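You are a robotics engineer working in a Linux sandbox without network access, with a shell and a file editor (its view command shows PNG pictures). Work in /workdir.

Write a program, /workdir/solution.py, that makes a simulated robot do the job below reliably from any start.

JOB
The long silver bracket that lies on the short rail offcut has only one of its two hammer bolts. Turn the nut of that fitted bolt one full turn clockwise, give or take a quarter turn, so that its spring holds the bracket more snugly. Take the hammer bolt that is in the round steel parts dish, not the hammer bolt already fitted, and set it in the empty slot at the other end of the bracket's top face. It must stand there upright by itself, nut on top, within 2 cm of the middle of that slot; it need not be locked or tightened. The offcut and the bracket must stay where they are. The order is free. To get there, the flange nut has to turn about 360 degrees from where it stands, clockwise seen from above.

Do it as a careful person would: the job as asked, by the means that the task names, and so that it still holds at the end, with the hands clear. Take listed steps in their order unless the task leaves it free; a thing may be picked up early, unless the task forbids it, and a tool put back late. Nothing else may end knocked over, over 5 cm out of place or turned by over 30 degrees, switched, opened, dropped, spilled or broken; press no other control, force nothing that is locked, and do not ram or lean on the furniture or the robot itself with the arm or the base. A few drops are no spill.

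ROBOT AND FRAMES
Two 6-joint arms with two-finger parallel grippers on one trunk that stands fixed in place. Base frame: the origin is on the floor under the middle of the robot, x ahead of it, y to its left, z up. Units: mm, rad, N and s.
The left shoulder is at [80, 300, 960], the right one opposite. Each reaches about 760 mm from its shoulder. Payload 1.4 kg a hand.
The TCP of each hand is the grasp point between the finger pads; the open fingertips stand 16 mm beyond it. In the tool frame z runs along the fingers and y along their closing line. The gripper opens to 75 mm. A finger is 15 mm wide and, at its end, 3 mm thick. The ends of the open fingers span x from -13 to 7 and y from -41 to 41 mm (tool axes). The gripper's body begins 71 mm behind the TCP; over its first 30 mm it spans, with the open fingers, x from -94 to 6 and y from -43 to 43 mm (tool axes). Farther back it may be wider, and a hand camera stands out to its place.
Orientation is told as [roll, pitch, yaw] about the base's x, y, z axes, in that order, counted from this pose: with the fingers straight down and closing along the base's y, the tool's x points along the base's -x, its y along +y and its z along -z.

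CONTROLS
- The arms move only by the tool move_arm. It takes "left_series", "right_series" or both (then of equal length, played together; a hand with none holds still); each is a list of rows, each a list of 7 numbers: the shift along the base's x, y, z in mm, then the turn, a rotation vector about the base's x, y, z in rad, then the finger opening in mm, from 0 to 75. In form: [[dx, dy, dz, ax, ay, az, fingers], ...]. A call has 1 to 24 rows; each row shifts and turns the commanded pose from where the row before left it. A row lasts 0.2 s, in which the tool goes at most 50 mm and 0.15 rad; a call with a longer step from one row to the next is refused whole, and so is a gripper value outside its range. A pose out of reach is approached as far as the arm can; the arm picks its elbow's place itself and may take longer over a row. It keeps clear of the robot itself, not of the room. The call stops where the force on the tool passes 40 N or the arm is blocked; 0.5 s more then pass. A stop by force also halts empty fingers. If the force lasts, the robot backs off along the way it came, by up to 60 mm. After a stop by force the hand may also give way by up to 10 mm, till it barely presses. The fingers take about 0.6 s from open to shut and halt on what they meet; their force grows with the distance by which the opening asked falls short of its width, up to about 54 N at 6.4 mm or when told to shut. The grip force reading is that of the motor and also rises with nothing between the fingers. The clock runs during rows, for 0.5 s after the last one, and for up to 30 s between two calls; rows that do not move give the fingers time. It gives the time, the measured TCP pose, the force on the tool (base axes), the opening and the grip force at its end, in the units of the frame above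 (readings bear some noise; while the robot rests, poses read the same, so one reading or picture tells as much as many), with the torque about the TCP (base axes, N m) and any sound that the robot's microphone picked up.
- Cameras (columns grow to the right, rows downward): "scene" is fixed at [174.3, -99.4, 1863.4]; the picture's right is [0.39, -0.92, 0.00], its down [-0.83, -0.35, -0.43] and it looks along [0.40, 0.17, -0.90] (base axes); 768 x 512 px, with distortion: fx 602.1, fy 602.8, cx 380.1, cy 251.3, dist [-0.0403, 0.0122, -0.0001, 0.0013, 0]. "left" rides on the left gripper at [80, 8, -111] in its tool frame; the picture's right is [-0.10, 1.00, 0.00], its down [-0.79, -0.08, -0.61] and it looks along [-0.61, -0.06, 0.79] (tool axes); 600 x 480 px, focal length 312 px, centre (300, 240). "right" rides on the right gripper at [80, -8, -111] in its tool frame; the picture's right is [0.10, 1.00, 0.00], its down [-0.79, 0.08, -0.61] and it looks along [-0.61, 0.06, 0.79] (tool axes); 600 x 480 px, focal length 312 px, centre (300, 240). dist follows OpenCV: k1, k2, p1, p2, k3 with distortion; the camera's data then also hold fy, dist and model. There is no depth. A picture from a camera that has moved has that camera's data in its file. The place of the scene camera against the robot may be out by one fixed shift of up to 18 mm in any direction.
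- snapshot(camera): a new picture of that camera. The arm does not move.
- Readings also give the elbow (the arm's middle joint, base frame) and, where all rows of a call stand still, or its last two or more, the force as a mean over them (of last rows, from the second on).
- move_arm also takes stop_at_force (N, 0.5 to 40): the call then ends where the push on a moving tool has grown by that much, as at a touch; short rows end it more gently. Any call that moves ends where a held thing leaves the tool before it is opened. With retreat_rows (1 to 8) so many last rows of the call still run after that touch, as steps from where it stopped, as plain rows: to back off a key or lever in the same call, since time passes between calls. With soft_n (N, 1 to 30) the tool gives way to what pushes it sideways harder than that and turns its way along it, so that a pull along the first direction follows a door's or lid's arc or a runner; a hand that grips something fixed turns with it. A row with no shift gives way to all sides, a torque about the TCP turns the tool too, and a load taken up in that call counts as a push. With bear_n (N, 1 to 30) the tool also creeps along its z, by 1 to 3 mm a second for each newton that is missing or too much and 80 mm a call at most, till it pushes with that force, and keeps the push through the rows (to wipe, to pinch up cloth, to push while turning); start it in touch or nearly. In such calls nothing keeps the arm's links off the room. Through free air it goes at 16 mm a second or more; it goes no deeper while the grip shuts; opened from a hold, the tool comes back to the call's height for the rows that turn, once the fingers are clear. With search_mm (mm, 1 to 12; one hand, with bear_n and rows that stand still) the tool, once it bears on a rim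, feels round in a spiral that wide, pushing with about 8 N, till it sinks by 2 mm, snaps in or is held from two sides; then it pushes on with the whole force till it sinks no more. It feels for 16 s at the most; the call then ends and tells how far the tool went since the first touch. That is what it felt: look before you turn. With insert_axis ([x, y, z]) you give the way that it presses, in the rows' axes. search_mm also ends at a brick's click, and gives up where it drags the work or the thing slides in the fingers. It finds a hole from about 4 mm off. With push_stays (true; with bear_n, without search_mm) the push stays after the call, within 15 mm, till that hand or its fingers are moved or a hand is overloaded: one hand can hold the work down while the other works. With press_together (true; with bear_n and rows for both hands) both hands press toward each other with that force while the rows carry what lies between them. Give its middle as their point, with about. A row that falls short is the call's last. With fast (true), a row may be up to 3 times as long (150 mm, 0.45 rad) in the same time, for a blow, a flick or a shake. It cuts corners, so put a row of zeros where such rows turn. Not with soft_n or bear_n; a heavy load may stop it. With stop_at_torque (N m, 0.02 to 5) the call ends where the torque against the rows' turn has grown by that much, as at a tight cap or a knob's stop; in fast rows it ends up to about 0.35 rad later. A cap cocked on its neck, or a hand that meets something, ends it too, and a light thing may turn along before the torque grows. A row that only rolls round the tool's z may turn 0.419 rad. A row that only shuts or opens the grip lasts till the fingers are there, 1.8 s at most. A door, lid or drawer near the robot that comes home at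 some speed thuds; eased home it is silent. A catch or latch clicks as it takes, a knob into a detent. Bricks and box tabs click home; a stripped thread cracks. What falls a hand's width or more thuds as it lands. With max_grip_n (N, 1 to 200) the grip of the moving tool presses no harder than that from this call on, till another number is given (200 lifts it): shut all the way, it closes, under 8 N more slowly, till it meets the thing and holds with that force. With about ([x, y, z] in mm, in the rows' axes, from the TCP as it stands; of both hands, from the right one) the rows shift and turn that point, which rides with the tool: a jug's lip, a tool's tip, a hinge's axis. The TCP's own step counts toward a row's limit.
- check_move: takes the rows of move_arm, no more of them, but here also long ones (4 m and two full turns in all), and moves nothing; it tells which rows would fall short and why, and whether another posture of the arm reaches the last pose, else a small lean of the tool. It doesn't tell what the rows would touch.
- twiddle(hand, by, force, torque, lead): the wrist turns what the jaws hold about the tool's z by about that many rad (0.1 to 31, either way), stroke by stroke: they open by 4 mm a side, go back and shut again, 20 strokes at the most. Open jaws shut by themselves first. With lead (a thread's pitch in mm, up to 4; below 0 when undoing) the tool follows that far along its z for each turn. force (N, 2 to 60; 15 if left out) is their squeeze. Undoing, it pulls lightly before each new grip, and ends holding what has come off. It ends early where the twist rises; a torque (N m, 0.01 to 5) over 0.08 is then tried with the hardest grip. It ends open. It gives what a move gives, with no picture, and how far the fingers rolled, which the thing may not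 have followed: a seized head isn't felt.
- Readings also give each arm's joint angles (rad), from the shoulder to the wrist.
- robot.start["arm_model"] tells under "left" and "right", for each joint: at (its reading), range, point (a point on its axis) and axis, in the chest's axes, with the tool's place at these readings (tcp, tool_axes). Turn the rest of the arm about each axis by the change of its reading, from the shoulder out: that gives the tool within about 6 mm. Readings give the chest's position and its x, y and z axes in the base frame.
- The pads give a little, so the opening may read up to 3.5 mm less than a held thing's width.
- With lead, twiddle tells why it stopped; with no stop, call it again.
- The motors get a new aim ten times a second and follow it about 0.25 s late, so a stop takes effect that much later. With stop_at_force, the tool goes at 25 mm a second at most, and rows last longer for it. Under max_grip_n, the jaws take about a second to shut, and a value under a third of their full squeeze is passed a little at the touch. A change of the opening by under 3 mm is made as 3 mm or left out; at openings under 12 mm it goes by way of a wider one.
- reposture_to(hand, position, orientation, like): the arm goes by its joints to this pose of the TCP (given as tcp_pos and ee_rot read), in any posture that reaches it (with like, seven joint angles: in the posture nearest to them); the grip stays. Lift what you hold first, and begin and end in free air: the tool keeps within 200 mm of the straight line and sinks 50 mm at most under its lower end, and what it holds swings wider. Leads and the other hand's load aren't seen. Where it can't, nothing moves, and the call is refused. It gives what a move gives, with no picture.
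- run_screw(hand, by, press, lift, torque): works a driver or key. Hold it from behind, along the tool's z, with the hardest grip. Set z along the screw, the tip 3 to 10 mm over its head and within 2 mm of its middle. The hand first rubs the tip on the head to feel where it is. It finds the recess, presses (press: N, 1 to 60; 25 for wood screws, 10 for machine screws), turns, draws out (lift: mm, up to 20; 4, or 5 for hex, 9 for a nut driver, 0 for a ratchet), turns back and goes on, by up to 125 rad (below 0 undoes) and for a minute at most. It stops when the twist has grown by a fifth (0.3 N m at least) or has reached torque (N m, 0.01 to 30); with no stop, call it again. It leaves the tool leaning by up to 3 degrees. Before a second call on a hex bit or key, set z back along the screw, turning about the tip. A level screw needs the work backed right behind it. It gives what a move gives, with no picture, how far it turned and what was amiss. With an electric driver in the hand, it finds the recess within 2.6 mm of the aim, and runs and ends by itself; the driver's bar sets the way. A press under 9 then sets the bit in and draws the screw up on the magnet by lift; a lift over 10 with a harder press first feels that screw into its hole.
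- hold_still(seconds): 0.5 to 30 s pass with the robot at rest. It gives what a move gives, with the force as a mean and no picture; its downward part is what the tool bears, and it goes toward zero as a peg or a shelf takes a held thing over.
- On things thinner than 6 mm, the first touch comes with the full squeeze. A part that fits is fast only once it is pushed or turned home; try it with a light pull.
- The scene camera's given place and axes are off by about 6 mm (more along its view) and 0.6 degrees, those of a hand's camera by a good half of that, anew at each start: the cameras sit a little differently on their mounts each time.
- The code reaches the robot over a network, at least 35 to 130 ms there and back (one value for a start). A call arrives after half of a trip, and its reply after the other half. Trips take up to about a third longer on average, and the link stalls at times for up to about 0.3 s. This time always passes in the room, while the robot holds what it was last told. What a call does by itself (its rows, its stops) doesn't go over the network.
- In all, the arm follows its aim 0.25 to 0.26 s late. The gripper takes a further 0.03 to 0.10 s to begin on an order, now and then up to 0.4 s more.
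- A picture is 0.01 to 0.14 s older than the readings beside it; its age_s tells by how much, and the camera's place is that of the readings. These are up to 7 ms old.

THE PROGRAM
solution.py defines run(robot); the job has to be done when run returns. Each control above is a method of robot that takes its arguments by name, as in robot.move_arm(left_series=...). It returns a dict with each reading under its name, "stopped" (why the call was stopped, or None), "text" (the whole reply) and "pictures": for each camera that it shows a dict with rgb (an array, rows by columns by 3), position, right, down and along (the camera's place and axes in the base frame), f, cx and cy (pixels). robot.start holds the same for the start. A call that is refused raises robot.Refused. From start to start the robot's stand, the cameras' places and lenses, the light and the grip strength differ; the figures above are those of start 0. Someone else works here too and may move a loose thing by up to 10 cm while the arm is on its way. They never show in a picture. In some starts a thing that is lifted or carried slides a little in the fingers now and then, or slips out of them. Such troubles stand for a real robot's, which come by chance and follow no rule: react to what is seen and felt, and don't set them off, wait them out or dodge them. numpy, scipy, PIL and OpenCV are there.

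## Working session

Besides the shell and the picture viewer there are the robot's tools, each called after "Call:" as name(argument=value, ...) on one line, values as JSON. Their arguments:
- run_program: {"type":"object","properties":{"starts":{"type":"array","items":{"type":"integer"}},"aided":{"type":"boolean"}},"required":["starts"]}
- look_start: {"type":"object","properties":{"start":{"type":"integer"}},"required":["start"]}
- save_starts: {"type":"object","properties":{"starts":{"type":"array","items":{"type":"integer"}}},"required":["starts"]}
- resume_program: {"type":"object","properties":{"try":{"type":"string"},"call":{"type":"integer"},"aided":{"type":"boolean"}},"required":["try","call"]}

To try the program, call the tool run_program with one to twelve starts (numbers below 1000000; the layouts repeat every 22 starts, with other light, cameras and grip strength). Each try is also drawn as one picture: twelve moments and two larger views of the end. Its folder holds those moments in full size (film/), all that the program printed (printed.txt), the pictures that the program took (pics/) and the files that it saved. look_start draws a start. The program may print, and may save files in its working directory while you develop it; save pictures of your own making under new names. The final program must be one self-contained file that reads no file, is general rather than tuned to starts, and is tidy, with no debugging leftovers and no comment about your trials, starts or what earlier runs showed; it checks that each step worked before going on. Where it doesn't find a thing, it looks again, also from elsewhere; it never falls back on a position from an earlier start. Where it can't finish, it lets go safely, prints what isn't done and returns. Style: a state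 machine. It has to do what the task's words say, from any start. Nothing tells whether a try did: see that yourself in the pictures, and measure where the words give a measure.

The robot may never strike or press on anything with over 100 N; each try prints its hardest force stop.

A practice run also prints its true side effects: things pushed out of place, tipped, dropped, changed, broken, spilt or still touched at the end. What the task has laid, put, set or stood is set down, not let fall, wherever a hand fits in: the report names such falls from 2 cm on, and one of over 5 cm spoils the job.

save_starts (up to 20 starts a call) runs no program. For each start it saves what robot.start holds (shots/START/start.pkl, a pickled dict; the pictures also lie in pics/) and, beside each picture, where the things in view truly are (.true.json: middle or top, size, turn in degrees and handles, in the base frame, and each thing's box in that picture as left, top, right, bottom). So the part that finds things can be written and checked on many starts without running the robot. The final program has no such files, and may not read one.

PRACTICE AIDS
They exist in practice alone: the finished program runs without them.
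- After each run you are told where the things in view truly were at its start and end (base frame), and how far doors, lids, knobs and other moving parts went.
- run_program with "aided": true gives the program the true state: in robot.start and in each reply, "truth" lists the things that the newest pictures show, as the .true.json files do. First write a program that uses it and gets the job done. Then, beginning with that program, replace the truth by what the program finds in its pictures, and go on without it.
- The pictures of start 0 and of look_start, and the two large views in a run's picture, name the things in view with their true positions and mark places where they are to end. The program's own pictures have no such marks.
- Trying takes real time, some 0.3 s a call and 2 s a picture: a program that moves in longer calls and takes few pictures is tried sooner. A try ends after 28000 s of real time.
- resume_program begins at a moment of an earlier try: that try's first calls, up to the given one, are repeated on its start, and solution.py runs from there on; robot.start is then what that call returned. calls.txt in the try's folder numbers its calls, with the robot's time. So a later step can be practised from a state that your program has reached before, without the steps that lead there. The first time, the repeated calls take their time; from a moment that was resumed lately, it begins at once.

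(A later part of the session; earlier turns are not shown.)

View /workdir/runs/030_start4406/film.png

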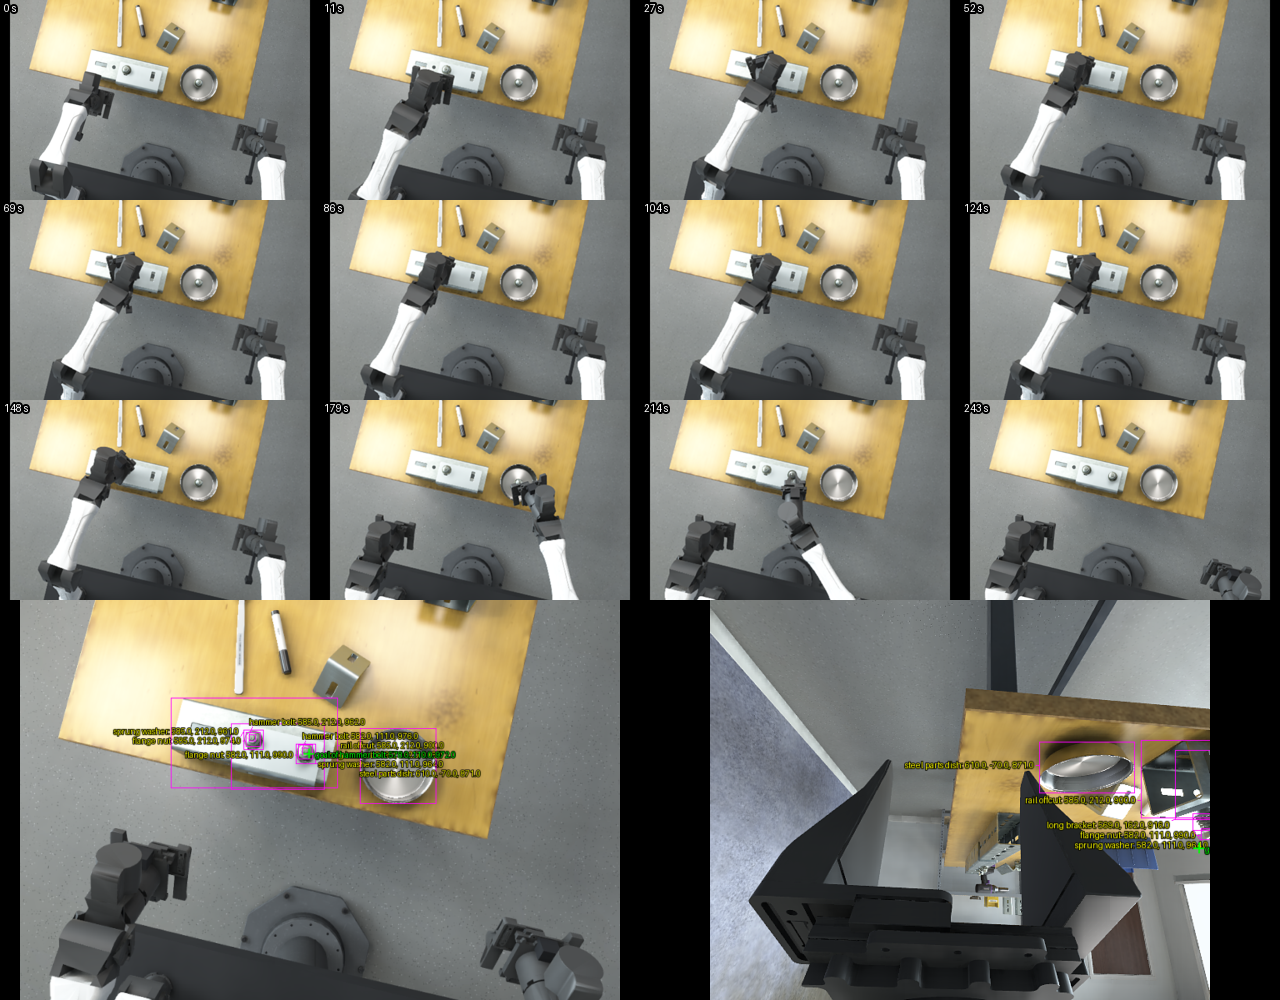

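Call:
run_program(starts=[4412,4413,4414,4415,4416,4417,4418,4419,4420,4421,880000,880003])

```text
start 4412: the program ran to its end; ended at 220 s after 133 calls; force stops 0; side effects: none; picture: runs/031_start4412/film.png
truly, at the start (base frame, mm): flange nut middle [535.0, 162.0, 976.0], turned to 0.0 degrees (shut 0.0, open 1438.0); hammer bolt middle [560.0, -120.0, 890.0], turned 180.0 degrees; long bracket middle [519.0, 112.0, 916.0], turned 90.0 degrees; sprung washer middle [560.0, -120.0, 878.0], slid to -0.0 (shut 0.0, open 18.0); flange nut middle [560.0, -120.0, 904.0], turned to 0.0 degrees (shut 0.0, open 1438.0); steel parts dish middle [560.0, -120.0, 871.0], turned 180.0 degrees; rail offcut middle [535.0, 162.0, 900.0], turned 90.0 degrees; hammer bolt middle [535.0, 162.0, 962.0], turned -180.0 degrees; sprung washer middle [535.0, 162.0, 961.0], slid to 11.0 (shut 0.0, open 18.0); ring spanner middle [747.0, 254.0, 854.0], turned -168.0 degrees
truly, at the end (base frame, mm): flange nut middle [535.0, 161.0, 974.0], turned to 359.8 degrees (shut 0.0, open 1438.0); hammer bolt middle [534.0, 62.0, 976.0], turned 180.0 degrees; long bracket middle [519.0, 112.0, 916.0], turned 90.0 degrees; sprung washer middle [535.0, 161.0, 961.0], slid to 11.0 (shut 0.0, open 18.0); hammer bolt middle [535.0, 161.0, 962.0], turned 179.0 degrees; rail offcut middle [535.0, 162.0, 900.0], turned 90.0 degrees; flange nut middle [534.0, 62.0, 990.0], turned to 0.0 degrees (shut 0.0, open 1438.0); sprung washer middle [534.0, 62.0, 964.0], slid to -0.0 (shut 0.0, open 18.0); steel parts dish middle [560.0, -120.0, 871.0], turned -180.0 degrees
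truly, parts that move: flange nut turns from 0 (shut) to 1438 (open) degrees: 0 at the start, 0 to 73.6 on the way, 73.6 at the end; sprung washer slides from 0 (shut) to 18 (open) mm: -0 at the start, -0 to 11 on the way, -0 at the end; flange nut turns from 0 (shut) to 1438 (open) degrees: 0 at the start, 0 to 0 on the way, 0 at the end; flange nut turns from 0 (shut) to 1438 (open) degrees: 103.6 at the start, 103.6 to 283.8 on the way, 283.8 at the end; flange nut turns from 0 (shut) to 1438 (open) degrees: 313.1 at the start, 313.1 to 313.1 on the way, 313.1 at the end; flange nut turns from 0 (shut) to 1438 (open) degrees: 313.6 at the start, 313.6 to 359.8 on the way, 359.8 at the end; flange nut turns from 0 (shut) to 1438 (open) degrees: -0 at the start, -0 to -0 on the way, -0 at the end; flange nut turns from 0 (shut) to 1438 (open) degrees: 0 at the start, 0 to 0 on the way, 0 at the end

start 4413: the program ran to its end; ended at 206 s after 125 calls; force stops 0; side effects: none; picture: runs/031_start4413/film.png
truly, at the start (base frame, mm): flange nut middle [535.0, 162.0, 976.0], turned to 0.0 degrees (shut 0.0, open 1438.0); hammer bolt middle [560.0, -120.0, 890.0], turned 180.0 degrees; long bracket middle [519.0, 112.0, 916.0], turned 90.0 degrees; sprung washer middle [560.0, -120.0, 878.0], slid to -0.0 (shut 0.0, open 18.0); flange nut middle [560.0, -120.0, 904.0], turned to 0.0 degrees (shut 0.0, open 1438.0); steel parts dish middle [560.0, -120.0, 871.0], turned 180.0 degrees; rail offcut middle [535.0, 162.0, 900.0], turned 90.0 degrees; hammer bolt middle [535.0, 162.0, 962.0], turned -180.0 degrees; sprung washer middle [535.0, 162.0, 961.0], slid to 11.0 (shut 0.0, open 18.0); ring spanner middle [747.0, 254.0, 854.0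], turned -168.0 degrees
truly, at the end (base frame, mm): flange nut middle [534.0, 162.0, 974.0], turned to 365.8 degrees (shut 0.0, open 1438.0); hammer bolt middle [532.0, 62.0, 976.0], turned 180.0 degrees; long bracket middle [519.0, 112.0, 916.0], turned 90.0 degrees; sprung washer middle [534.0, 162.0, 961.0], slid to 11.0 (shut 0.0, open 18.0); hammer bolt middle [534.0, 162.0, 962.0], turned -176.0 degrees; rail offcut middle [535.0, 162.0, 900.0], turned 90.0 degrees; flange nut middle [532.0, 62.0, 990.0], turned to 0.2 degrees (shut 0.0, open 1438.0); sprung washer middle [532.0, 62.0, 964.0], slid to -0.0 (shut 0.0, open 18.0); steel parts dish middle [560.0, -120.0, 871.0], turned -180.0 degrees
truly, parts that move: flange nut turns from 0 (shut) to 1438 (open) degrees: 0 at the start, 0 to 72.3 on the way, 72.3 at the end; sprung washer slides from 0 (shut) to 18 (open) mm: -0 at the start, -0 to 11 on the way, -0 at the end; flange nut turns from 0 (shut) to 1438 (open) degrees: 0 at the start, 0 to 0 on the way, 0 at the end; flange nut turns from 0 (shut) to 1438 (open) degrees: 103.4 at the start, 103.4 to 253.7 on the way, 253.7 at the end; flange nut turns from 0 (shut) to 1438 (open) degrees: 257.2 at the start, 257.2 to 286.7 on the way, 286.7 at the end; flange nut turns from 0 (shut) to 1438 (open) degrees: 317.1 at the start, 317.1 to 365.8 on the way, 365.8 at the end; flange nut turns from 0 (shut) to 1438 (open) degrees: -0 at the start, -0 to -0 on the way, -0 at the end; flange nut turns from 0 (shut) to 1438 (open) degrees: 0 at the start, 0 to 0 on the way, 0 at the end

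start 4414: the program ran to its end; ended at 228 s after 140 calls; force stops 0; side effects: none; picture: runs/031_start4414/film.png
truly, at the start (base frame, mm): flange nut middle [535.0, 162.0, 976.0], turned to 0.0 degrees (shut 0.0, open 1438.0); hammer bolt middle [560.0, -120.0, 890.0], turned 180.0 degrees; long bracket middle [519.0, 112.0, 916.0], turned 90.0 degrees; sprung washer middle [560.0, -120.0, 878.0], slid to -0.0 (shut 0.0, open 18.0); flange nut middle [560.0, -120.0, 904.0], turned to 0.0 degrees (shut 0.0, open 1438.0); steel parts dish middle [560.0, -120.0, 871.0], turned 180.0 degrees; rail offcut middle [535.0, 162.0, 900.0], turned 90.0 degrees; hammer bolt middle [535.0, 162.0, 962.0], turned -180.0 degrees; sprung washer middle [535.0, 162.0, 961.0], slid to 11.0 (shut 0.0, open 18.0); ring spanner middle [747.0, 254.0, 854.0], turned -168.0 degrees
truly, at the end (base frame, mm): flange nut middle [535.0, 162.0, 974.0], turned to 362.0 degrees (shut 0.0, open 1438.0); hammer bolt middle [532.0, 61.0, 976.0], turned 180.0 degrees; long bracket middle [519.0, 112.0, 916.0], turned 90.0 degrees; sprung washer middle [535.0, 162.0, 961.0], slid to 11.0 (shut 0.0, open 18.0); hammer bolt middle [535.0, 162.0, 962.0], turned -179.0 degrees; rail offcut middle [535.0, 162.0, 900.0], turned 90.0 degrees; flange nut middle [532.0, 61.0, 990.0], turned to 0.0 degrees (shut 0.0, open 1438.0); sprung washer middle [532.0, 61.0, 964.0], slid to -0.0 (shut 0.0, open 18.0); steel parts dish middle [560.0, -120.0, 871.0], turned -180.0 degrees
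truly, parts that move: flange nut turns from 0 (shut) to 1438 (open) degrees: 0 at the start, 0 to 103.1 on the way, 103.1 at the end; sprung washer slides from 0 (shut) to 18 (open) mm: -0 at the start, -0 to 11 on the way, -0 at the end; flange nut turns from 0 (shut) to 1438 (open) degrees: 0 at the start, 0 to 0 on the way, -0 at the end; flange nut turns from 0 (shut) to 1438 (open) degrees: 132.4 at the start, 132.4 to 284.5 on the way, 284.5 at the end; flange nut turns from 0 (shut) to 1438 (open) degrees: 314.3 at the start, 314.3 to 362 on the way, 362 at the end; flange nut turns from 0 (shut) to 1438 (open) degrees: 0 at the start, 0 to 0 on the way, 0 at the end; flange nut turns from 0 (shut) to 1438 (open) degrees: 0 at the start, 0 to 0 on the way, 0 at the end; flange nut turns from 0 (shut) to 1438 (open) degrees: 0 at the start, 0 to 0 on the way, 0 at the end

start 4415: the program ran to its end; ended at 215 s after 129 calls; force stops 0; side effects: none; picture: runs/031_start4415/film.png
truly, at the start (base frame, mm): flange nut middle [535.0, 162.0, 976.0], turned to 0.0 degrees (shut 0.0, open 1438.0); hammer bolt middle [560.0, -120.0, 890.0], turned 180.0 degrees; long bracket middle [519.0, 112.0, 916.0], turned 90.0 degrees; sprung washer middle [560.0, -120.0, 878.0], slid to -0.0 (shut 0.0, open 18.0); flange nut middle [560.0, -120.0, 904.0], turned to 0.0 degrees (shut 0.0, open 1438.0); steel parts dish middle [560.0, -120.0, 871.0], turned 180.0 degrees; rail offcut middle [535.0, 162.0, 900.0], turned 90.0 degrees; hammer bolt middle [535.0, 162.0, 962.0], turned -180.0 degrees; sprung washer middle [535.0, 162.0, 961.0], slid to 11.0 (shut 0.0, open 18.0); ring spanner middle [747.0, 254.0, 854.0], turned -168.0 degrees
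truly, at the end (base frame, mm): flange nut middle [535.0, 162.0, 974.0], turned to 362.0 degrees (shut 0.0, open 1438.0); hammer bolt middle [533.0, 62.0, 976.0], turned 180.0 degrees; long bracket middle [519.0, 112.0, 916.0], turned 90.0 degrees; sprung washer middle [535.0, 162.0, 961.0], slid to 11.0 (shut 0.0, open 18.0); hammer bolt middle [535.0, 162.0, 962.0], turned 180.0 degrees; rail offcut middle [535.0, 162.0, 900.0], turned 90.0 degrees; flange nut middle [533.0, 62.0, 990.0], turned to 0.0 degrees (shut 0.0, open 1438.0); sprung washer middle [533.0, 62.0, 964.0], slid to -0.0 (shut 0.0, open 18.0); steel parts dish middle [560.0, -120.0, 871.0], turned -180.0 degrees
truly, parts that move: flange nut turns from 0 (shut) to 1438 (open) degrees: 0 at the start, 0 to 101.4 on the way, 101.4 at the end; sprung washer slides from 0 (shut) to 18 (open) mm: -0 at the start, -0 to 11 on the way, -0 at the end; flange nut turns from 0 (shut) to 1438 (open) degrees: 0 at the start, 0 to 0 on the way, -0 at the end; flange nut turns from 0 (shut) to 1438 (open) degrees: 131.8 at the start, 131.8 to 282.5 on the way, 282.5 at the end; flange nut turns from 0 (shut) to 1438 (open) degrees: 311.6 at the start, 311.6 to 362 on the way, 362 at the end; flange nut turns from 0 (shut) to 1438 (open) degrees: 0 at the start, 0 to 0 on the way, 0 at the end; flange nut turns from 0 (shut) to 1438 (open) degrees: 0 at the start, 0 to 0 on the way, 0 at the end; flange nut turns from 0 (shut) to 1438 (open) degrees: 0 at the start, 0 to 0 on the way, 0 at the end

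start 4416: the program ran to its end; ended at 209 s after 129 calls; force stops 0; side effects: none; picture: runs/031_start4416/film.png
truly, at the start (base frame, mm): flange nut middle [535.0, 162.0, 976.0], turned to 0.0 degrees (shut 0.0, open 1438.0); hammer bolt middle [560.0, -120.0, 890.0], turned 180.0 degrees; long bracket middle [519.0, 112.0, 916.0], turned 90.0 degrees; sprung washer middle [560.0, -120.0, 878.0], slid to -0.0 (shut 0.0, open 18.0); flange nut middle [560.0, -120.0, 904.0], turned to 0.0 degrees (shut 0.0, open 1438.0); steel parts dish middle [560.0, -120.0, 871.0], turned 180.0 degrees; rail offcut middle [535.0, 162.0, 900.0], turned 90.0 degrees; hammer bolt middle [535.0, 162.0, 962.0], turned -180.0 degrees; sprung washer middle [535.0, 162.0, 961.0], slid to 11.0 (shut 0.0, open 18.0); ring spanner middle [747.0, 254.0, 854.0], turned -168.0 degrees
truly, at the end (base frame, mm): flange nut middle [535.0, 162.0, 974.0], turned to 359.3 degrees (shut 0.0, open 1438.0); hammer bolt middle [533.0, 62.0, 976.0], turned -180.0 degrees; long bracket middle [519.0, 112.0, 916.0], turned 90.0 degrees; sprung washer middle [535.0, 162.0, 961.0], slid to 11.0 (shut 0.0, open 18.0); hammer bolt middle [535.0, 162.0, 962.0], turned 178.0 degrees; rail offcut middle [535.0, 162.0, 900.0], turned 90.0 degrees; flange nut middle [533.0, 62.0, 990.0], turned to 0.0 degrees (shut 0.0, open 1438.0); sprung washer middle [533.0, 62.0, 964.0], slid to -0.0 (shut 0.0, open 18.0); steel parts dish middle [560.0, -120.0, 871.0], turned -180.0 degrees
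truly, parts that move: flange nut turns from 0 (shut) to 1438 (open) degrees: 0 at the start, 0 to 103.7 on the way, 103.7 at the end; sprung washer slides from 0 (shut) to 18 (open) mm: -0 at the start, -0 to 11 on the way, -0 at the end; flange nut turns from 0 (shut) to 1438 (open) degrees: 0 at the start, 0 to 0 on the way, -0 at the end; flange nut turns from 0 (shut) to 1438 (open) degrees: 134.5 at the start, 134.5 to 283.5 on the way, 283.5 at the end; flange nut turns from 0 (shut) to 1438 (open) degrees: 313.2 at the start, 313.2 to 359.3 on the way, 359.3 at the end; flange nut turns from 0 (shut) to 1438 (open) degrees: 0 at the start, 0 to 0 on the way, 0 at the end; flange nut turns from 0 (shut) to 1438 (open) degrees: 0 at the start, 0 to 0 on the way, 0 at the end; flange nut turns from 0 (shut) to 1438 (open) degrees: 0 at the start, 0 to 0 on the way, 0 at the end

start 4417: the program ran to its end; ended at 214 s after 130 calls; force stops 0; side effects: none; picture: runs/031_start4417/film.png
truly, at the start (base frame, mm): flange nut middle [535.0, 162.0, 976.0], turned to 0.0 degrees (shut 0.0, open 1438.0); hammer bolt middle [560.0, -120.0, 890.0], turned 180.0 degrees; long bracket middle [519.0, 112.0, 916.0], turned 90.0 degrees; sprung washer middle [560.0, -120.0, 878.0], slid to -0.0 (shut 0.0, open 18.0); flange nut middle [560.0, -120.0, 904.0], turned to 0.0 degrees (shut 0.0, open 1438.0); steel parts dish middle [560.0, -120.0, 871.0], turned 180.0 degrees; rail offcut middle [535.0, 162.0, 900.0], turned 90.0 degrees; hammer bolt middle [535.0, 162.0, 962.0], turned -180.0 degrees; sprung washer middle [535.0, 162.0, 961.0], slid to 11.0 (shut 0.0, open 18.0); ring spanner middle [747.0, 254.0, 854.0], turned -168.0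 degrees
truly, at the end (base frame, mm): flange nut middle [535.0, 162.0, 974.0], turned to 361.3 degrees (shut 0.0, open 1438.0); hammer bolt middle [532.0, 62.0, 976.0], turned 179.0 degrees; long bracket middle [519.0, 112.0, 916.0], turned 90.0 degrees; sprung washer middle [535.0, 162.0, 961.0], slid to 11.0 (shut 0.0, open 18.0); hammer bolt middle [535.0, 162.0, 962.0], turned 180.0 degrees; rail offcut middle [535.0, 162.0, 900.0], turned 90.0 degrees; flange nut middle [532.0, 62.0, 990.0], turned to 0.7 degrees (shut 0.0, open 1438.0); steel parts dish middle [560.0, -120.0, 871.0], turned -180.0 degrees; sprung washer middle [532.0, 62.0, 964.0], slid to -0.0 (shut 0.0, open 18.0)
truly, parts that move: flange nut turns from 0 (shut) to 1438 (open) degrees: 0 at the start, 0 to 74.3 on the way, 74.3 at the end; sprung washer slides from 0 (shut) to 18 (open) mm: -0 at the start, -0 to 11 on the way, -0 at the end; flange nut turns from 0 (shut) to 1438 (open) degrees: 0 at the start, 0 to 0 on the way, 0 at the end; flange nut turns from 0 (shut) to 1438 (open) degrees: 103.6 at the start, 103.6 to 285 on the way, 285 at the end; flange nut turns from 0 (shut) to 1438 (open) degrees: 314.9 at the start, 314.9 to 361.3 on the way, 361.3 at the end; flange nut turns from 0 (shut) to 1438 (open) degrees: 0 at the start, 0 to 0 on the way, 0 at the end; flange nut turns from 0 (shut) to 1438 (open) degrees: 0 at the start, 0 to 0 on the way, 0 at the end; flange nut turns from 0 (shut) to 1438 (open) degrees: 0 at the start, 0 to 0 on the way, 0 at the end

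start 4418: the program ran to its end; ended at 211 s after 125 calls; force stops 0; side effects: none; picture: runs/031_start4418/film.png
truly, at the start (base frame, mm): flange nut middle [535.0, 162.0, 976.0], turned to 0.0 degrees (shut 0.0, open 1438.0); hammer bolt middle [560.0, -120.0, 890.0], turned 180.0 degrees; long bracket middle [519.0, 112.0, 916.0], turned 90.0 degrees; sprung washer middle [560.0, -120.0, 878.0], slid to -0.0 (shut 0.0, open 18.0); flange nut middle [560.0, -120.0, 904.0], turned to 0.0 degrees (shut 0.0, open 1438.0); steel parts dish middle [560.0, -120.0, 871.0], turned 180.0 degrees; rail offcut middle [535.0, 162.0, 900.0], turned 90.0 degrees; hammer bolt middle [535.0, 162.0, 962.0], turned -180.0 degrees; sprung washer middle [535.0, 162.0, 961.0], slid to 11.0 (shut 0.0, open 18.0); ring spanner middle [747.0, 254.0, 854.0], turned -168.0 degrees
truly, at the end (base frame, mm): flange nut middle [534.0, 162.0, 974.0], turned to 362.0 degrees (shut 0.0, open 1438.0); hammer bolt middle [532.0, 61.0, 976.0], turned 180.0 degrees; long bracket middle [519.0, 112.0, 916.0], turned 90.0 degrees; sprung washer middle [534.0, 162.0, 961.0], slid to 11.0 (shut 0.0, open 18.0); hammer bolt middle [534.0, 162.0, 962.0], turned 180.0 degrees; rail offcut middle [535.0, 162.0, 900.0], turned 90.0 degrees; flange nut middle [532.0, 61.0, 990.0], turned to 0.1 degrees (shut 0.0, open 1438.0); sprung washer middle [532.0, 61.0, 964.0], slid to -0.0 (shut 0.0, open 18.0); steel parts dish middle [560.0, -120.0, 871.0], turned -180.0 degrees
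truly, parts that move: flange nut turns from 0 (shut) to 1438 (open) degrees: 0 at the start, 0 to 101.9 on the way, 101.9 at the end; sprung washer slides from 0 (shut) to 18 (open) mm: -0 at the start, -0 to 11 on the way, -0 at the end; flange nut turns from 0 (shut) to 1438 (open) degrees: 0 at the start, 0 to 0 on the way, -0 at the end; flange nut turns from 0 (shut) to 1438 (open) degrees: 131.9 at the start, 131.7 to 190.8 on the way, 190.8 at the end; flange nut turns from 0 (shut) to 1438 (open) degrees: 191.3 at the start, 191.3 to 282.3 on the way, 282.3 at the end; flange nut turns from 0 (shut) to 1438 (open) degrees: 311.6 at the start, 311.6 to 362 on the way, 362 at the end; flange nut turns from 0 (shut) to 1438 (open) degrees: 0 at the start, 0 to 0 on the way, 0 at the end; flange nut turns from 0 (shut) to 1438 (open) degrees: 0 at the start, 0 to 0 on the way, 0 at the end

start 4419: the program ran to its end; ended at 212 s after 129 calls; force stops 0; side effects: none; picture: runs/031_start4419/film.png
truly, at the start (base frame, mm): flange nut middle [535.0, 162.0, 976.0], turned to 0.0 degrees (shut 0.0, open 1438.0); hammer bolt middle [560.0, -120.0, 890.0], turned 180.0 degrees; long bracket middle [519.0, 112.0, 916.0], turned 90.0 degrees; sprung washer middle [560.0, -120.0, 878.0], slid to -0.0 (shut 0.0, open 18.0); flange nut middle [560.0, -120.0, 904.0], turned to 0.0 degrees (shut 0.0, open 1438.0); steel parts dish middle [560.0, -120.0, 871.0], turned 180.0 degrees; rail offcut middle [535.0, 162.0, 900.0], turned 90.0 degrees; hammer bolt middle [535.0, 162.0, 962.0], turned -180.0 degrees; sprung washer middle [535.0, 162.0, 961.0], slid to 11.0 (shut 0.0, open 18.0); ring spanner middle [747.0, 254.0, 854.0], turned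 -168.0 degrees
truly, at the end (base frame, mm): flange nut middle [535.0, 162.0, 974.0], turned to 361.6 degrees (shut 0.0, open 1438.0); hammer bolt middle [532.0, 61.0, 976.0], turned 180.0 degrees; long bracket middle [519.0, 112.0, 916.0], turned 90.0 degrees; sprung washer middle [535.0, 162.0, 961.0], slid to 11.0 (shut 0.0, open 18.0); hammer bolt middle [535.0, 162.0, 962.0], turned 179.0 degrees; rail offcut middle [535.0, 162.0, 900.0], turned 90.0 degrees; flange nut middle [532.0, 61.0, 990.0], turned to 0.0 degrees (shut 0.0, open 1438.0); sprung washer middle [532.0, 61.0, 964.0], slid to -0.0 (shut 0.0, open 18.0); steel parts dish middle [560.0, -120.0, 871.0], turned -180.0 degrees
truly, parts that move: flange nut turns from 0 (shut) to 1438 (open) degrees: 0 at the start, 0 to 102.4 on the way, 102.4 at the end; sprung washer slides from 0 (shut) to 18 (open) mm: -0 at the start, -0 to 11 on the way, -0 at the end; flange nut turns from 0 (shut) to 1438 (open) degrees: 0 at the start, 0 to 0 on the way, 0 at the end; flange nut turns from 0 (shut) to 1438 (open) degrees: 132.4 at the start, 132.4 to 281.5 on the way, 281.5 at the end; flange nut turns from 0 (shut) to 1438 (open) degrees: 311.2 at the start, 311.2 to 361.6 on the way, 361.6 at the end; flange nut turns from 0 (shut) to 1438 (open) degrees: 0 at the start, 0 to 0 on the way, 0 at the end; flange nut turns from 0 (shut) to 1438 (open) degrees: 0 at the start, 0 to 0 on the way, 0 at the end; flange nut turns from 0 (shut) to 1438 (open) degrees: 0 at the start, 0 to 0 on the way, 0 at the end

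start 4420: the program ran to its end; ended at 223 s after 130 calls; force stops 0; side effects: none; picture: runs/031_start4420/film.png
truly, at the start (base frame, mm): flange nut middle [535.0, 162.0, 976.0], turned to 0.0 degrees (shut 0.0, open 1438.0); hammer bolt middle [560.0, -120.0, 890.0], turned 180.0 degrees; long bracket middle [519.0, 112.0, 916.0], turned 90.0 degrees; sprung washer middle [560.0, -120.0, 878.0], slid to -0.0 (shut 0.0, open 18.0); flange nut middle [560.0, -120.0, 904.0], turned to 0.0 degrees (shut 0.0, open 1438.0); steel parts dish middle [560.0, -120.0, 871.0], turned 180.0 degrees; rail offcut middle [535.0, 162.0, 900.0], turned 90.0 degrees; hammer bolt middle [535.0, 162.0, 962.0], turned -180.0 degrees; sprung washer middle [535.0, 162.0, 961.0], slid to 11.0 (shut 0.0, open 18.0); ring spanner middle [747.0, 254.0, 854.0], turned -168.0 degrees
truly, at the end (base frame, mm): flange nut middle [535.0, 162.0, 974.0], turned to 361.6 degrees (shut 0.0, open 1438.0); hammer bolt middle [533.0, 62.0, 976.0], turned -180.0 degrees; long bracket middle [519.0, 112.0, 916.0], turned 90.0 degrees; sprung washer middle [535.0, 162.0, 961.0], slid to 11.0 (shut 0.0, open 18.0); hammer bolt middle [535.0, 162.0, 962.0], turned 179.0 degrees; rail offcut middle [535.0, 162.0, 900.0], turned 90.0 degrees; flange nut middle [533.0, 62.0, 990.0], turned to 0.0 degrees (shut 0.0, open 1438.0); sprung washer middle [533.0, 62.0, 964.0], slid to -0.0 (shut 0.0, open 18.0); steel parts dish middle [560.0, -120.0, 871.0], turned -180.0 degrees; ring spanner middle [747.0, 254.0, 854.0], turned -168.0 degrees
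truly, parts that move: flange nut turns from 0 (shut) to 1438 (open) degrees: 0 at the start, 0 to 75.6 on the way, 75.6 at the end; sprung washer slides from 0 (shut) to 18 (open) mm: -0 at the start, -0 to 11 on the way, -0 at the end; flange nut turns from 0 (shut) to 1438 (open) degrees: 0 at the start, 0 to 0 on the way, -0 at the end; flange nut turns from 0 (shut) to 1438 (open) degrees: 104.8 at the start, 104.8 to 284.6 on the way, 284.6 at the end; flange nut turns from 0 (shut) to 1438 (open) degrees: 313 at the start, 313 to 361.6 on the way, 361.6 at the end; flange nut turns from 0 (shut) to 1438 (open) degrees: 0 at the start, 0 to 0 on the way, 0 at the end; flange nut turns from 0 (shut) to 1438 (open) degrees: 0 at the start, 0 to 0 on the way, 0 at the end; flange nut turns from 0 (shut) to 1438 (open) degrees: 0 at the start, 0 to 0 on the way, 0 at the end

start 4421: the program ran to its end; ended at 215 s after 131 calls; force stops 0; side effects: none; picture: runs/031_start4421/film.png
truly, at the start (base frame, mm): flange nut middle [535.0, 162.0, 976.0], turned to 0.0 degrees (shut 0.0, open 1438.0); hammer bolt middle [560.0, -120.0, 890.0], turned 180.0 degrees; long bracket middle [519.0, 112.0, 916.0], turned 90.0 degrees; sprung washer middle [560.0, -120.0, 878.0], slid to -0.0 (shut 0.0, open 18.0); flange nut middle [560.0, -120.0, 904.0], turned to 0.0 degrees (shut 0.0, open 1438.0); steel parts dish middle [560.0, -120.0, 871.0], turned 180.0 degrees; rail offcut middle [535.0, 162.0, 900.0], turned 90.0 degrees; hammer bolt middle [535.0, 162.0, 962.0], turned -180.0 degrees; sprung washer middle [535.0, 162.0, 961.0], slid to 11.0 (shut 0.0, open 18.0); ring spanner middle [747.0, 254.0, 854.0], turned -168.0 degrees
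truly, at the end (base frame, mm): flange nut middle [535.0, 162.0, 974.0], turned to 360.6 degrees (shut 0.0, open 1438.0); hammer bolt middle [532.0, 61.0, 976.0], turned 180.0 degrees; long bracket middle [519.0, 112.0, 916.0], turned 90.0 degrees; sprung washer middle [535.0, 162.0, 961.0], slid to 11.0 (shut 0.0, open 18.0); hammer bolt middle [535.0, 162.0, 962.0], turned 179.0 degrees; rail offcut middle [535.0, 162.0, 900.0], turned 90.0 degrees; flange nut middle [532.0, 61.0, 990.0], turned to 0.0 degrees (shut 0.0, open 1438.0); sprung washer middle [532.0, 61.0, 964.0], slid to -0.0 (shut 0.0, open 18.0); steel parts dish middle [560.0, -120.0, 871.0], turned -180.0 degrees; ring spanner middle [747.0, 254.0, 854.0], turned -168.0 degrees
truly, parts that move: flange nut turns from 0 (shut) to 1438 (open) degrees: 0 at the start, 0 to 102.3 on the way, 102.3 at the end; sprung washer slides from 0 (shut) to 18 (open) mm: -0 at the start, -0 to 11 on the way, -0 at the end; flange nut turns from 0 (shut) to 1438 (open) degrees: 0 at the start, 0 to 0 on the way, -0 at the end; flange nut turns from 0 (shut) to 1438 (open) degrees: 132.7 at the start, 132.7 to 282.9 on the way, 282.9 at the end; flange nut turns from 0 (shut) to 1438 (open) degrees: 312.2 at the start, 312.1 to 360.6 on the way, 360.6 at the end; flange nut turns from 0 (shut) to 1438 (open) degrees: 0 at the start, 0 to 0 on the way, 0 at the end; flange nut turns from 0 (shut) to 1438 (open) degrees: 0 at the start, 0 to 0 on the way, 0 at the end; flange nut turns from 0 (shut) to 1438 (open) degrees: 0 at the start, 0 to 0 on the way, 0 at the end

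start 880000: the program ran to its end; ended at 220 s after 136 calls; force stops 0; side effects: none; picture: runs/031_start880000/film.png
truly, at the start (base frame, mm): flange nut middle [585.0, 212.0, 976.0], turned to 0.0 degrees (shut 0.0, open 1438.0); hammer bolt middle [610.0, -70.0, 890.0], turned 180.0 degrees; long bracket middle [569.0, 162.0, 916.0], turned 90.0 degrees; rail offcut middle [585.0, 212.0, 900.0], turned 90.0 degrees; hammer bolt middle [585.0, 212.0, 962.0], turned -180.0 degrees; sprung washer middle [585.0, 212.0, 961.0], slid to 11.0 (shut 0.0, open 18.0); sprung washer middle [610.0, -70.0, 878.0], slid to -0.0 (shut 0.0, open 18.0); flange nut middle [610.0, -70.0, 904.0], turned to 0.0 degrees (shut 0.0, open 1438.0); steel parts dish middle [610.0, -70.0, 871.0], turned 180.0 degrees; ring spanner middle [797.0, 304.0, 854.0], turned -168.0 degrees; marker pen middle [810.0, 220.0, 859.0], turned -155.0 degrees; short bracket middle [770.0, 80.0, 856.0], turned -110.0 degrees
truly, at the end (base frame, mm): flange nut middle [584.0, 213.0, 974.0], turned to 362.0 degrees (shut 0.0, open 1438.0); hammer bolt middle [582.0, 111.0, 976.0], turned -180.0 degrees; long bracket middle [569.0, 162.0, 916.0], turned 90.0 degrees; sprung washer middle [584.0, 213.0, 961.0], slid to 11.0 (shut 0.0, open 18.0); hammer bolt middle [584.0, 213.0, 962.0], turned -179.0 degrees; rail offcut middle [585.0, 212.0, 900.0], turned 90.0 degrees; flange nut middle [582.0, 111.0, 990.0], turned to 0.0 degrees (shut 0.0, open 1438.0); sprung washer middle [582.0, 111.0, 964.0], slid to -0.0 (shut 0.0, open 18.0); steel parts dish middle [610.0, -70.0, 871.0], turned -180.0 degrees
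truly, parts that move: flange nut turns from 0 (shut) to 1438 (open) degrees: 0 at the start, 0 to 97.4 on the way, 97.4 at the end; sprung washer slides from 0 (shut) to 18 (open) mm: 11 at the start, -0 to 11 on the way, -0 at the end; flange nut turns from 0 (shut) to 1438 (open) degrees: 0 at the start, 0 to 0 on the way, -0 at the end; flange nut turns from 0 (shut) to 1438 (open) degrees: 127 at the start, 127 to 187.7 on the way, 187.7 at the end; flange nut turns from 0 (shut) to 1438 (open) degrees: 189.9 at the start, 189.9 to 248.5 on the way, 248.5 at the end; flange nut turns from 0 (shut) to 1438 (open) degrees: 249.4 at the start, 249.4 to 307.9 on the way, 307.9 at the end; flange nut turns from 0 (shut) to 1438 (open) degrees: 309.8 at the start, 309.8 to 362 on the way, 362 at the end; flange nut turns from 0 (shut) to 1438 (open) degrees: 0 at the start, 0 to 0 on the way, 0 at the end

start 880003: the program ran to its end; ended at 236 s after 140 calls; force stops 0; side effects: none; picture: runs/031_start880003/film.png
truly, at the start (base frame, mm): flange nut middle [585.0, 212.0, 976.0], turned to 0.0 degrees (shut 0.0, open 1438.0); hammer bolt middle [610.0, -70.0, 890.0], turned 180.0 degrees; long bracket middle [569.0, 162.0, 916.0], turned 90.0 degrees; rail offcut middle [585.0, 212.0, 900.0], turned 90.0 degrees; hammer bolt middle [585.0, 212.0, 962.0], turned -180.0 degrees; sprung washer middle [585.0, 212.0, 961.0], slid to 11.0 (shut 0.0, open 18.0); sprung washer middle [610.0, -70.0, 878.0], slid to -0.0 (shut 0.0, open 18.0); flange nut middle [610.0, -70.0, 904.0], turned to 0.0 degrees (shut 0.0, open 1438.0); steel parts dish middle [610.0, -70.0, 871.0], turned 180.0 degrees; ring spanner middle [797.0, 304.0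, 854.0], turned -168.0 degrees; marker pen middle [810.0, 220.0, 859.0], turned -155.0 degrees; short bracket middle [770.0, 80.0, 856.0], turned -110.0 degrees
truly, at the end (base frame, mm): flange nut middle [585.0, 212.0, 974.0], turned to 359.4 degrees (shut 0.0, open 1438.0); hammer bolt middle [583.0, 112.0, 976.0], turned -180.0 degrees; long bracket middle [569.0, 162.0, 916.0], turned 90.0 degrees; sprung washer middle [585.0, 212.0, 961.0], slid to 11.0 (shut 0.0, open 18.0); hammer bolt middle [585.0, 212.0, 962.0], turned 179.0 degrees; rail offcut middle [585.0, 212.0, 900.0], turned 90.0 degrees; flange nut middle [583.0, 112.0, 990.0], turned to 0.0 degrees (shut 0.0, open 1438.0); sprung washer middle [583.0, 112.0, 964.0], slid to -0.0 (shut 0.0, open 18.0); steel parts dish middle [610.0, -70.0, 871.0], turned -180.0 degrees
truly, parts that move: flange nut turns from 0 (shut) to 1438 (open) degrees: 0 at the start, 0 to 96 on the way, 96 at the end; sprung washer slides from 0 (shut) to 18 (open) mm: 11 at the start, -0 to 11 on the way, -0 at the end; flange nut turns from 0 (shut) to 1438 (open) degrees: 0 at the start, 0 to 0 on the way, 0 at the end; flange nut turns from 0 (shut) to 1438 (open) degrees: 125.7 at the start, 125.7 to 309.6 on the way, 309.6 at the end; flange nut turns from 0 (shut) to 1438 (open) degrees: 310.8 at the start, 310.8 to 359.4 on the way, 359.4 at the end; flange nut turns from 0 (shut) to 1438 (open) degrees: -0 at the start, -0 to -0 on the way, -0 at the end; flange nut turns from 0 (shut) to 1438 (open) degrees: 0 at the start, 0 to 0 on the way, 0 at the end; flange nut turns from 0 (shut) to 1438 (open) degrees: 0 at the start, 0 to 0 on the way, 0 at the end
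```

```bash
cd /workdir && md5sum solution.py && cat src/*.py | md5sum && echo "printed bytes:" && cat runs/030_*/printed.txt runs/031_*/printed.txt | wc -c && ls -d runs/030_* runs/031_* | wc -l && grep -nE "^\s*#|print\(" solution.py | grep -v -- "-----"
```

```text
abfbbe4869fea01f2822060a2e810353  solution.py
abfbbe4869fea01f2822060a2e810353  -
printed bytes:
0
24
14:# Geometry. Poses are 4 x 4 matrices; lengths are in mm, angles in rad.
88:# Shapes of the things. An outline is a list of points with their tangents.
91:# The rail frame lies on the bracket's top face, on the axis of the fitted bolt;
92:# x runs along the bracket's slots and away from its hanging leg.
100:# The bolt frame lies under the middle of the hammer head; x runs along the head.
109:# The dish frame lies on the bench under the middle of the dish.
113:# One finger as the hand camera sees it, in tool axes, y counted from its pad.
299:# Vision: outlines are laid on the edges of a picture.
553:# Arms
669:    # --- Where it is
706:    # --- Moving
785:    # --- Looking
833:# The job
897:        # The fitted nut: where its bolt's foot would be, its yaw in the rail's frame, and the next stroke.
900:        # The spare bolt: its pose standing and in the tool's frame, and its nut's turn against its head.
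928:    # --- Looking
1056:    # --- Planning
1106:    # --- Moves that several states share
1137:    # --- States. Each returns the next one.
1333:            print("Not done:", task)
1338:        print("Trouble:", trouble)
```

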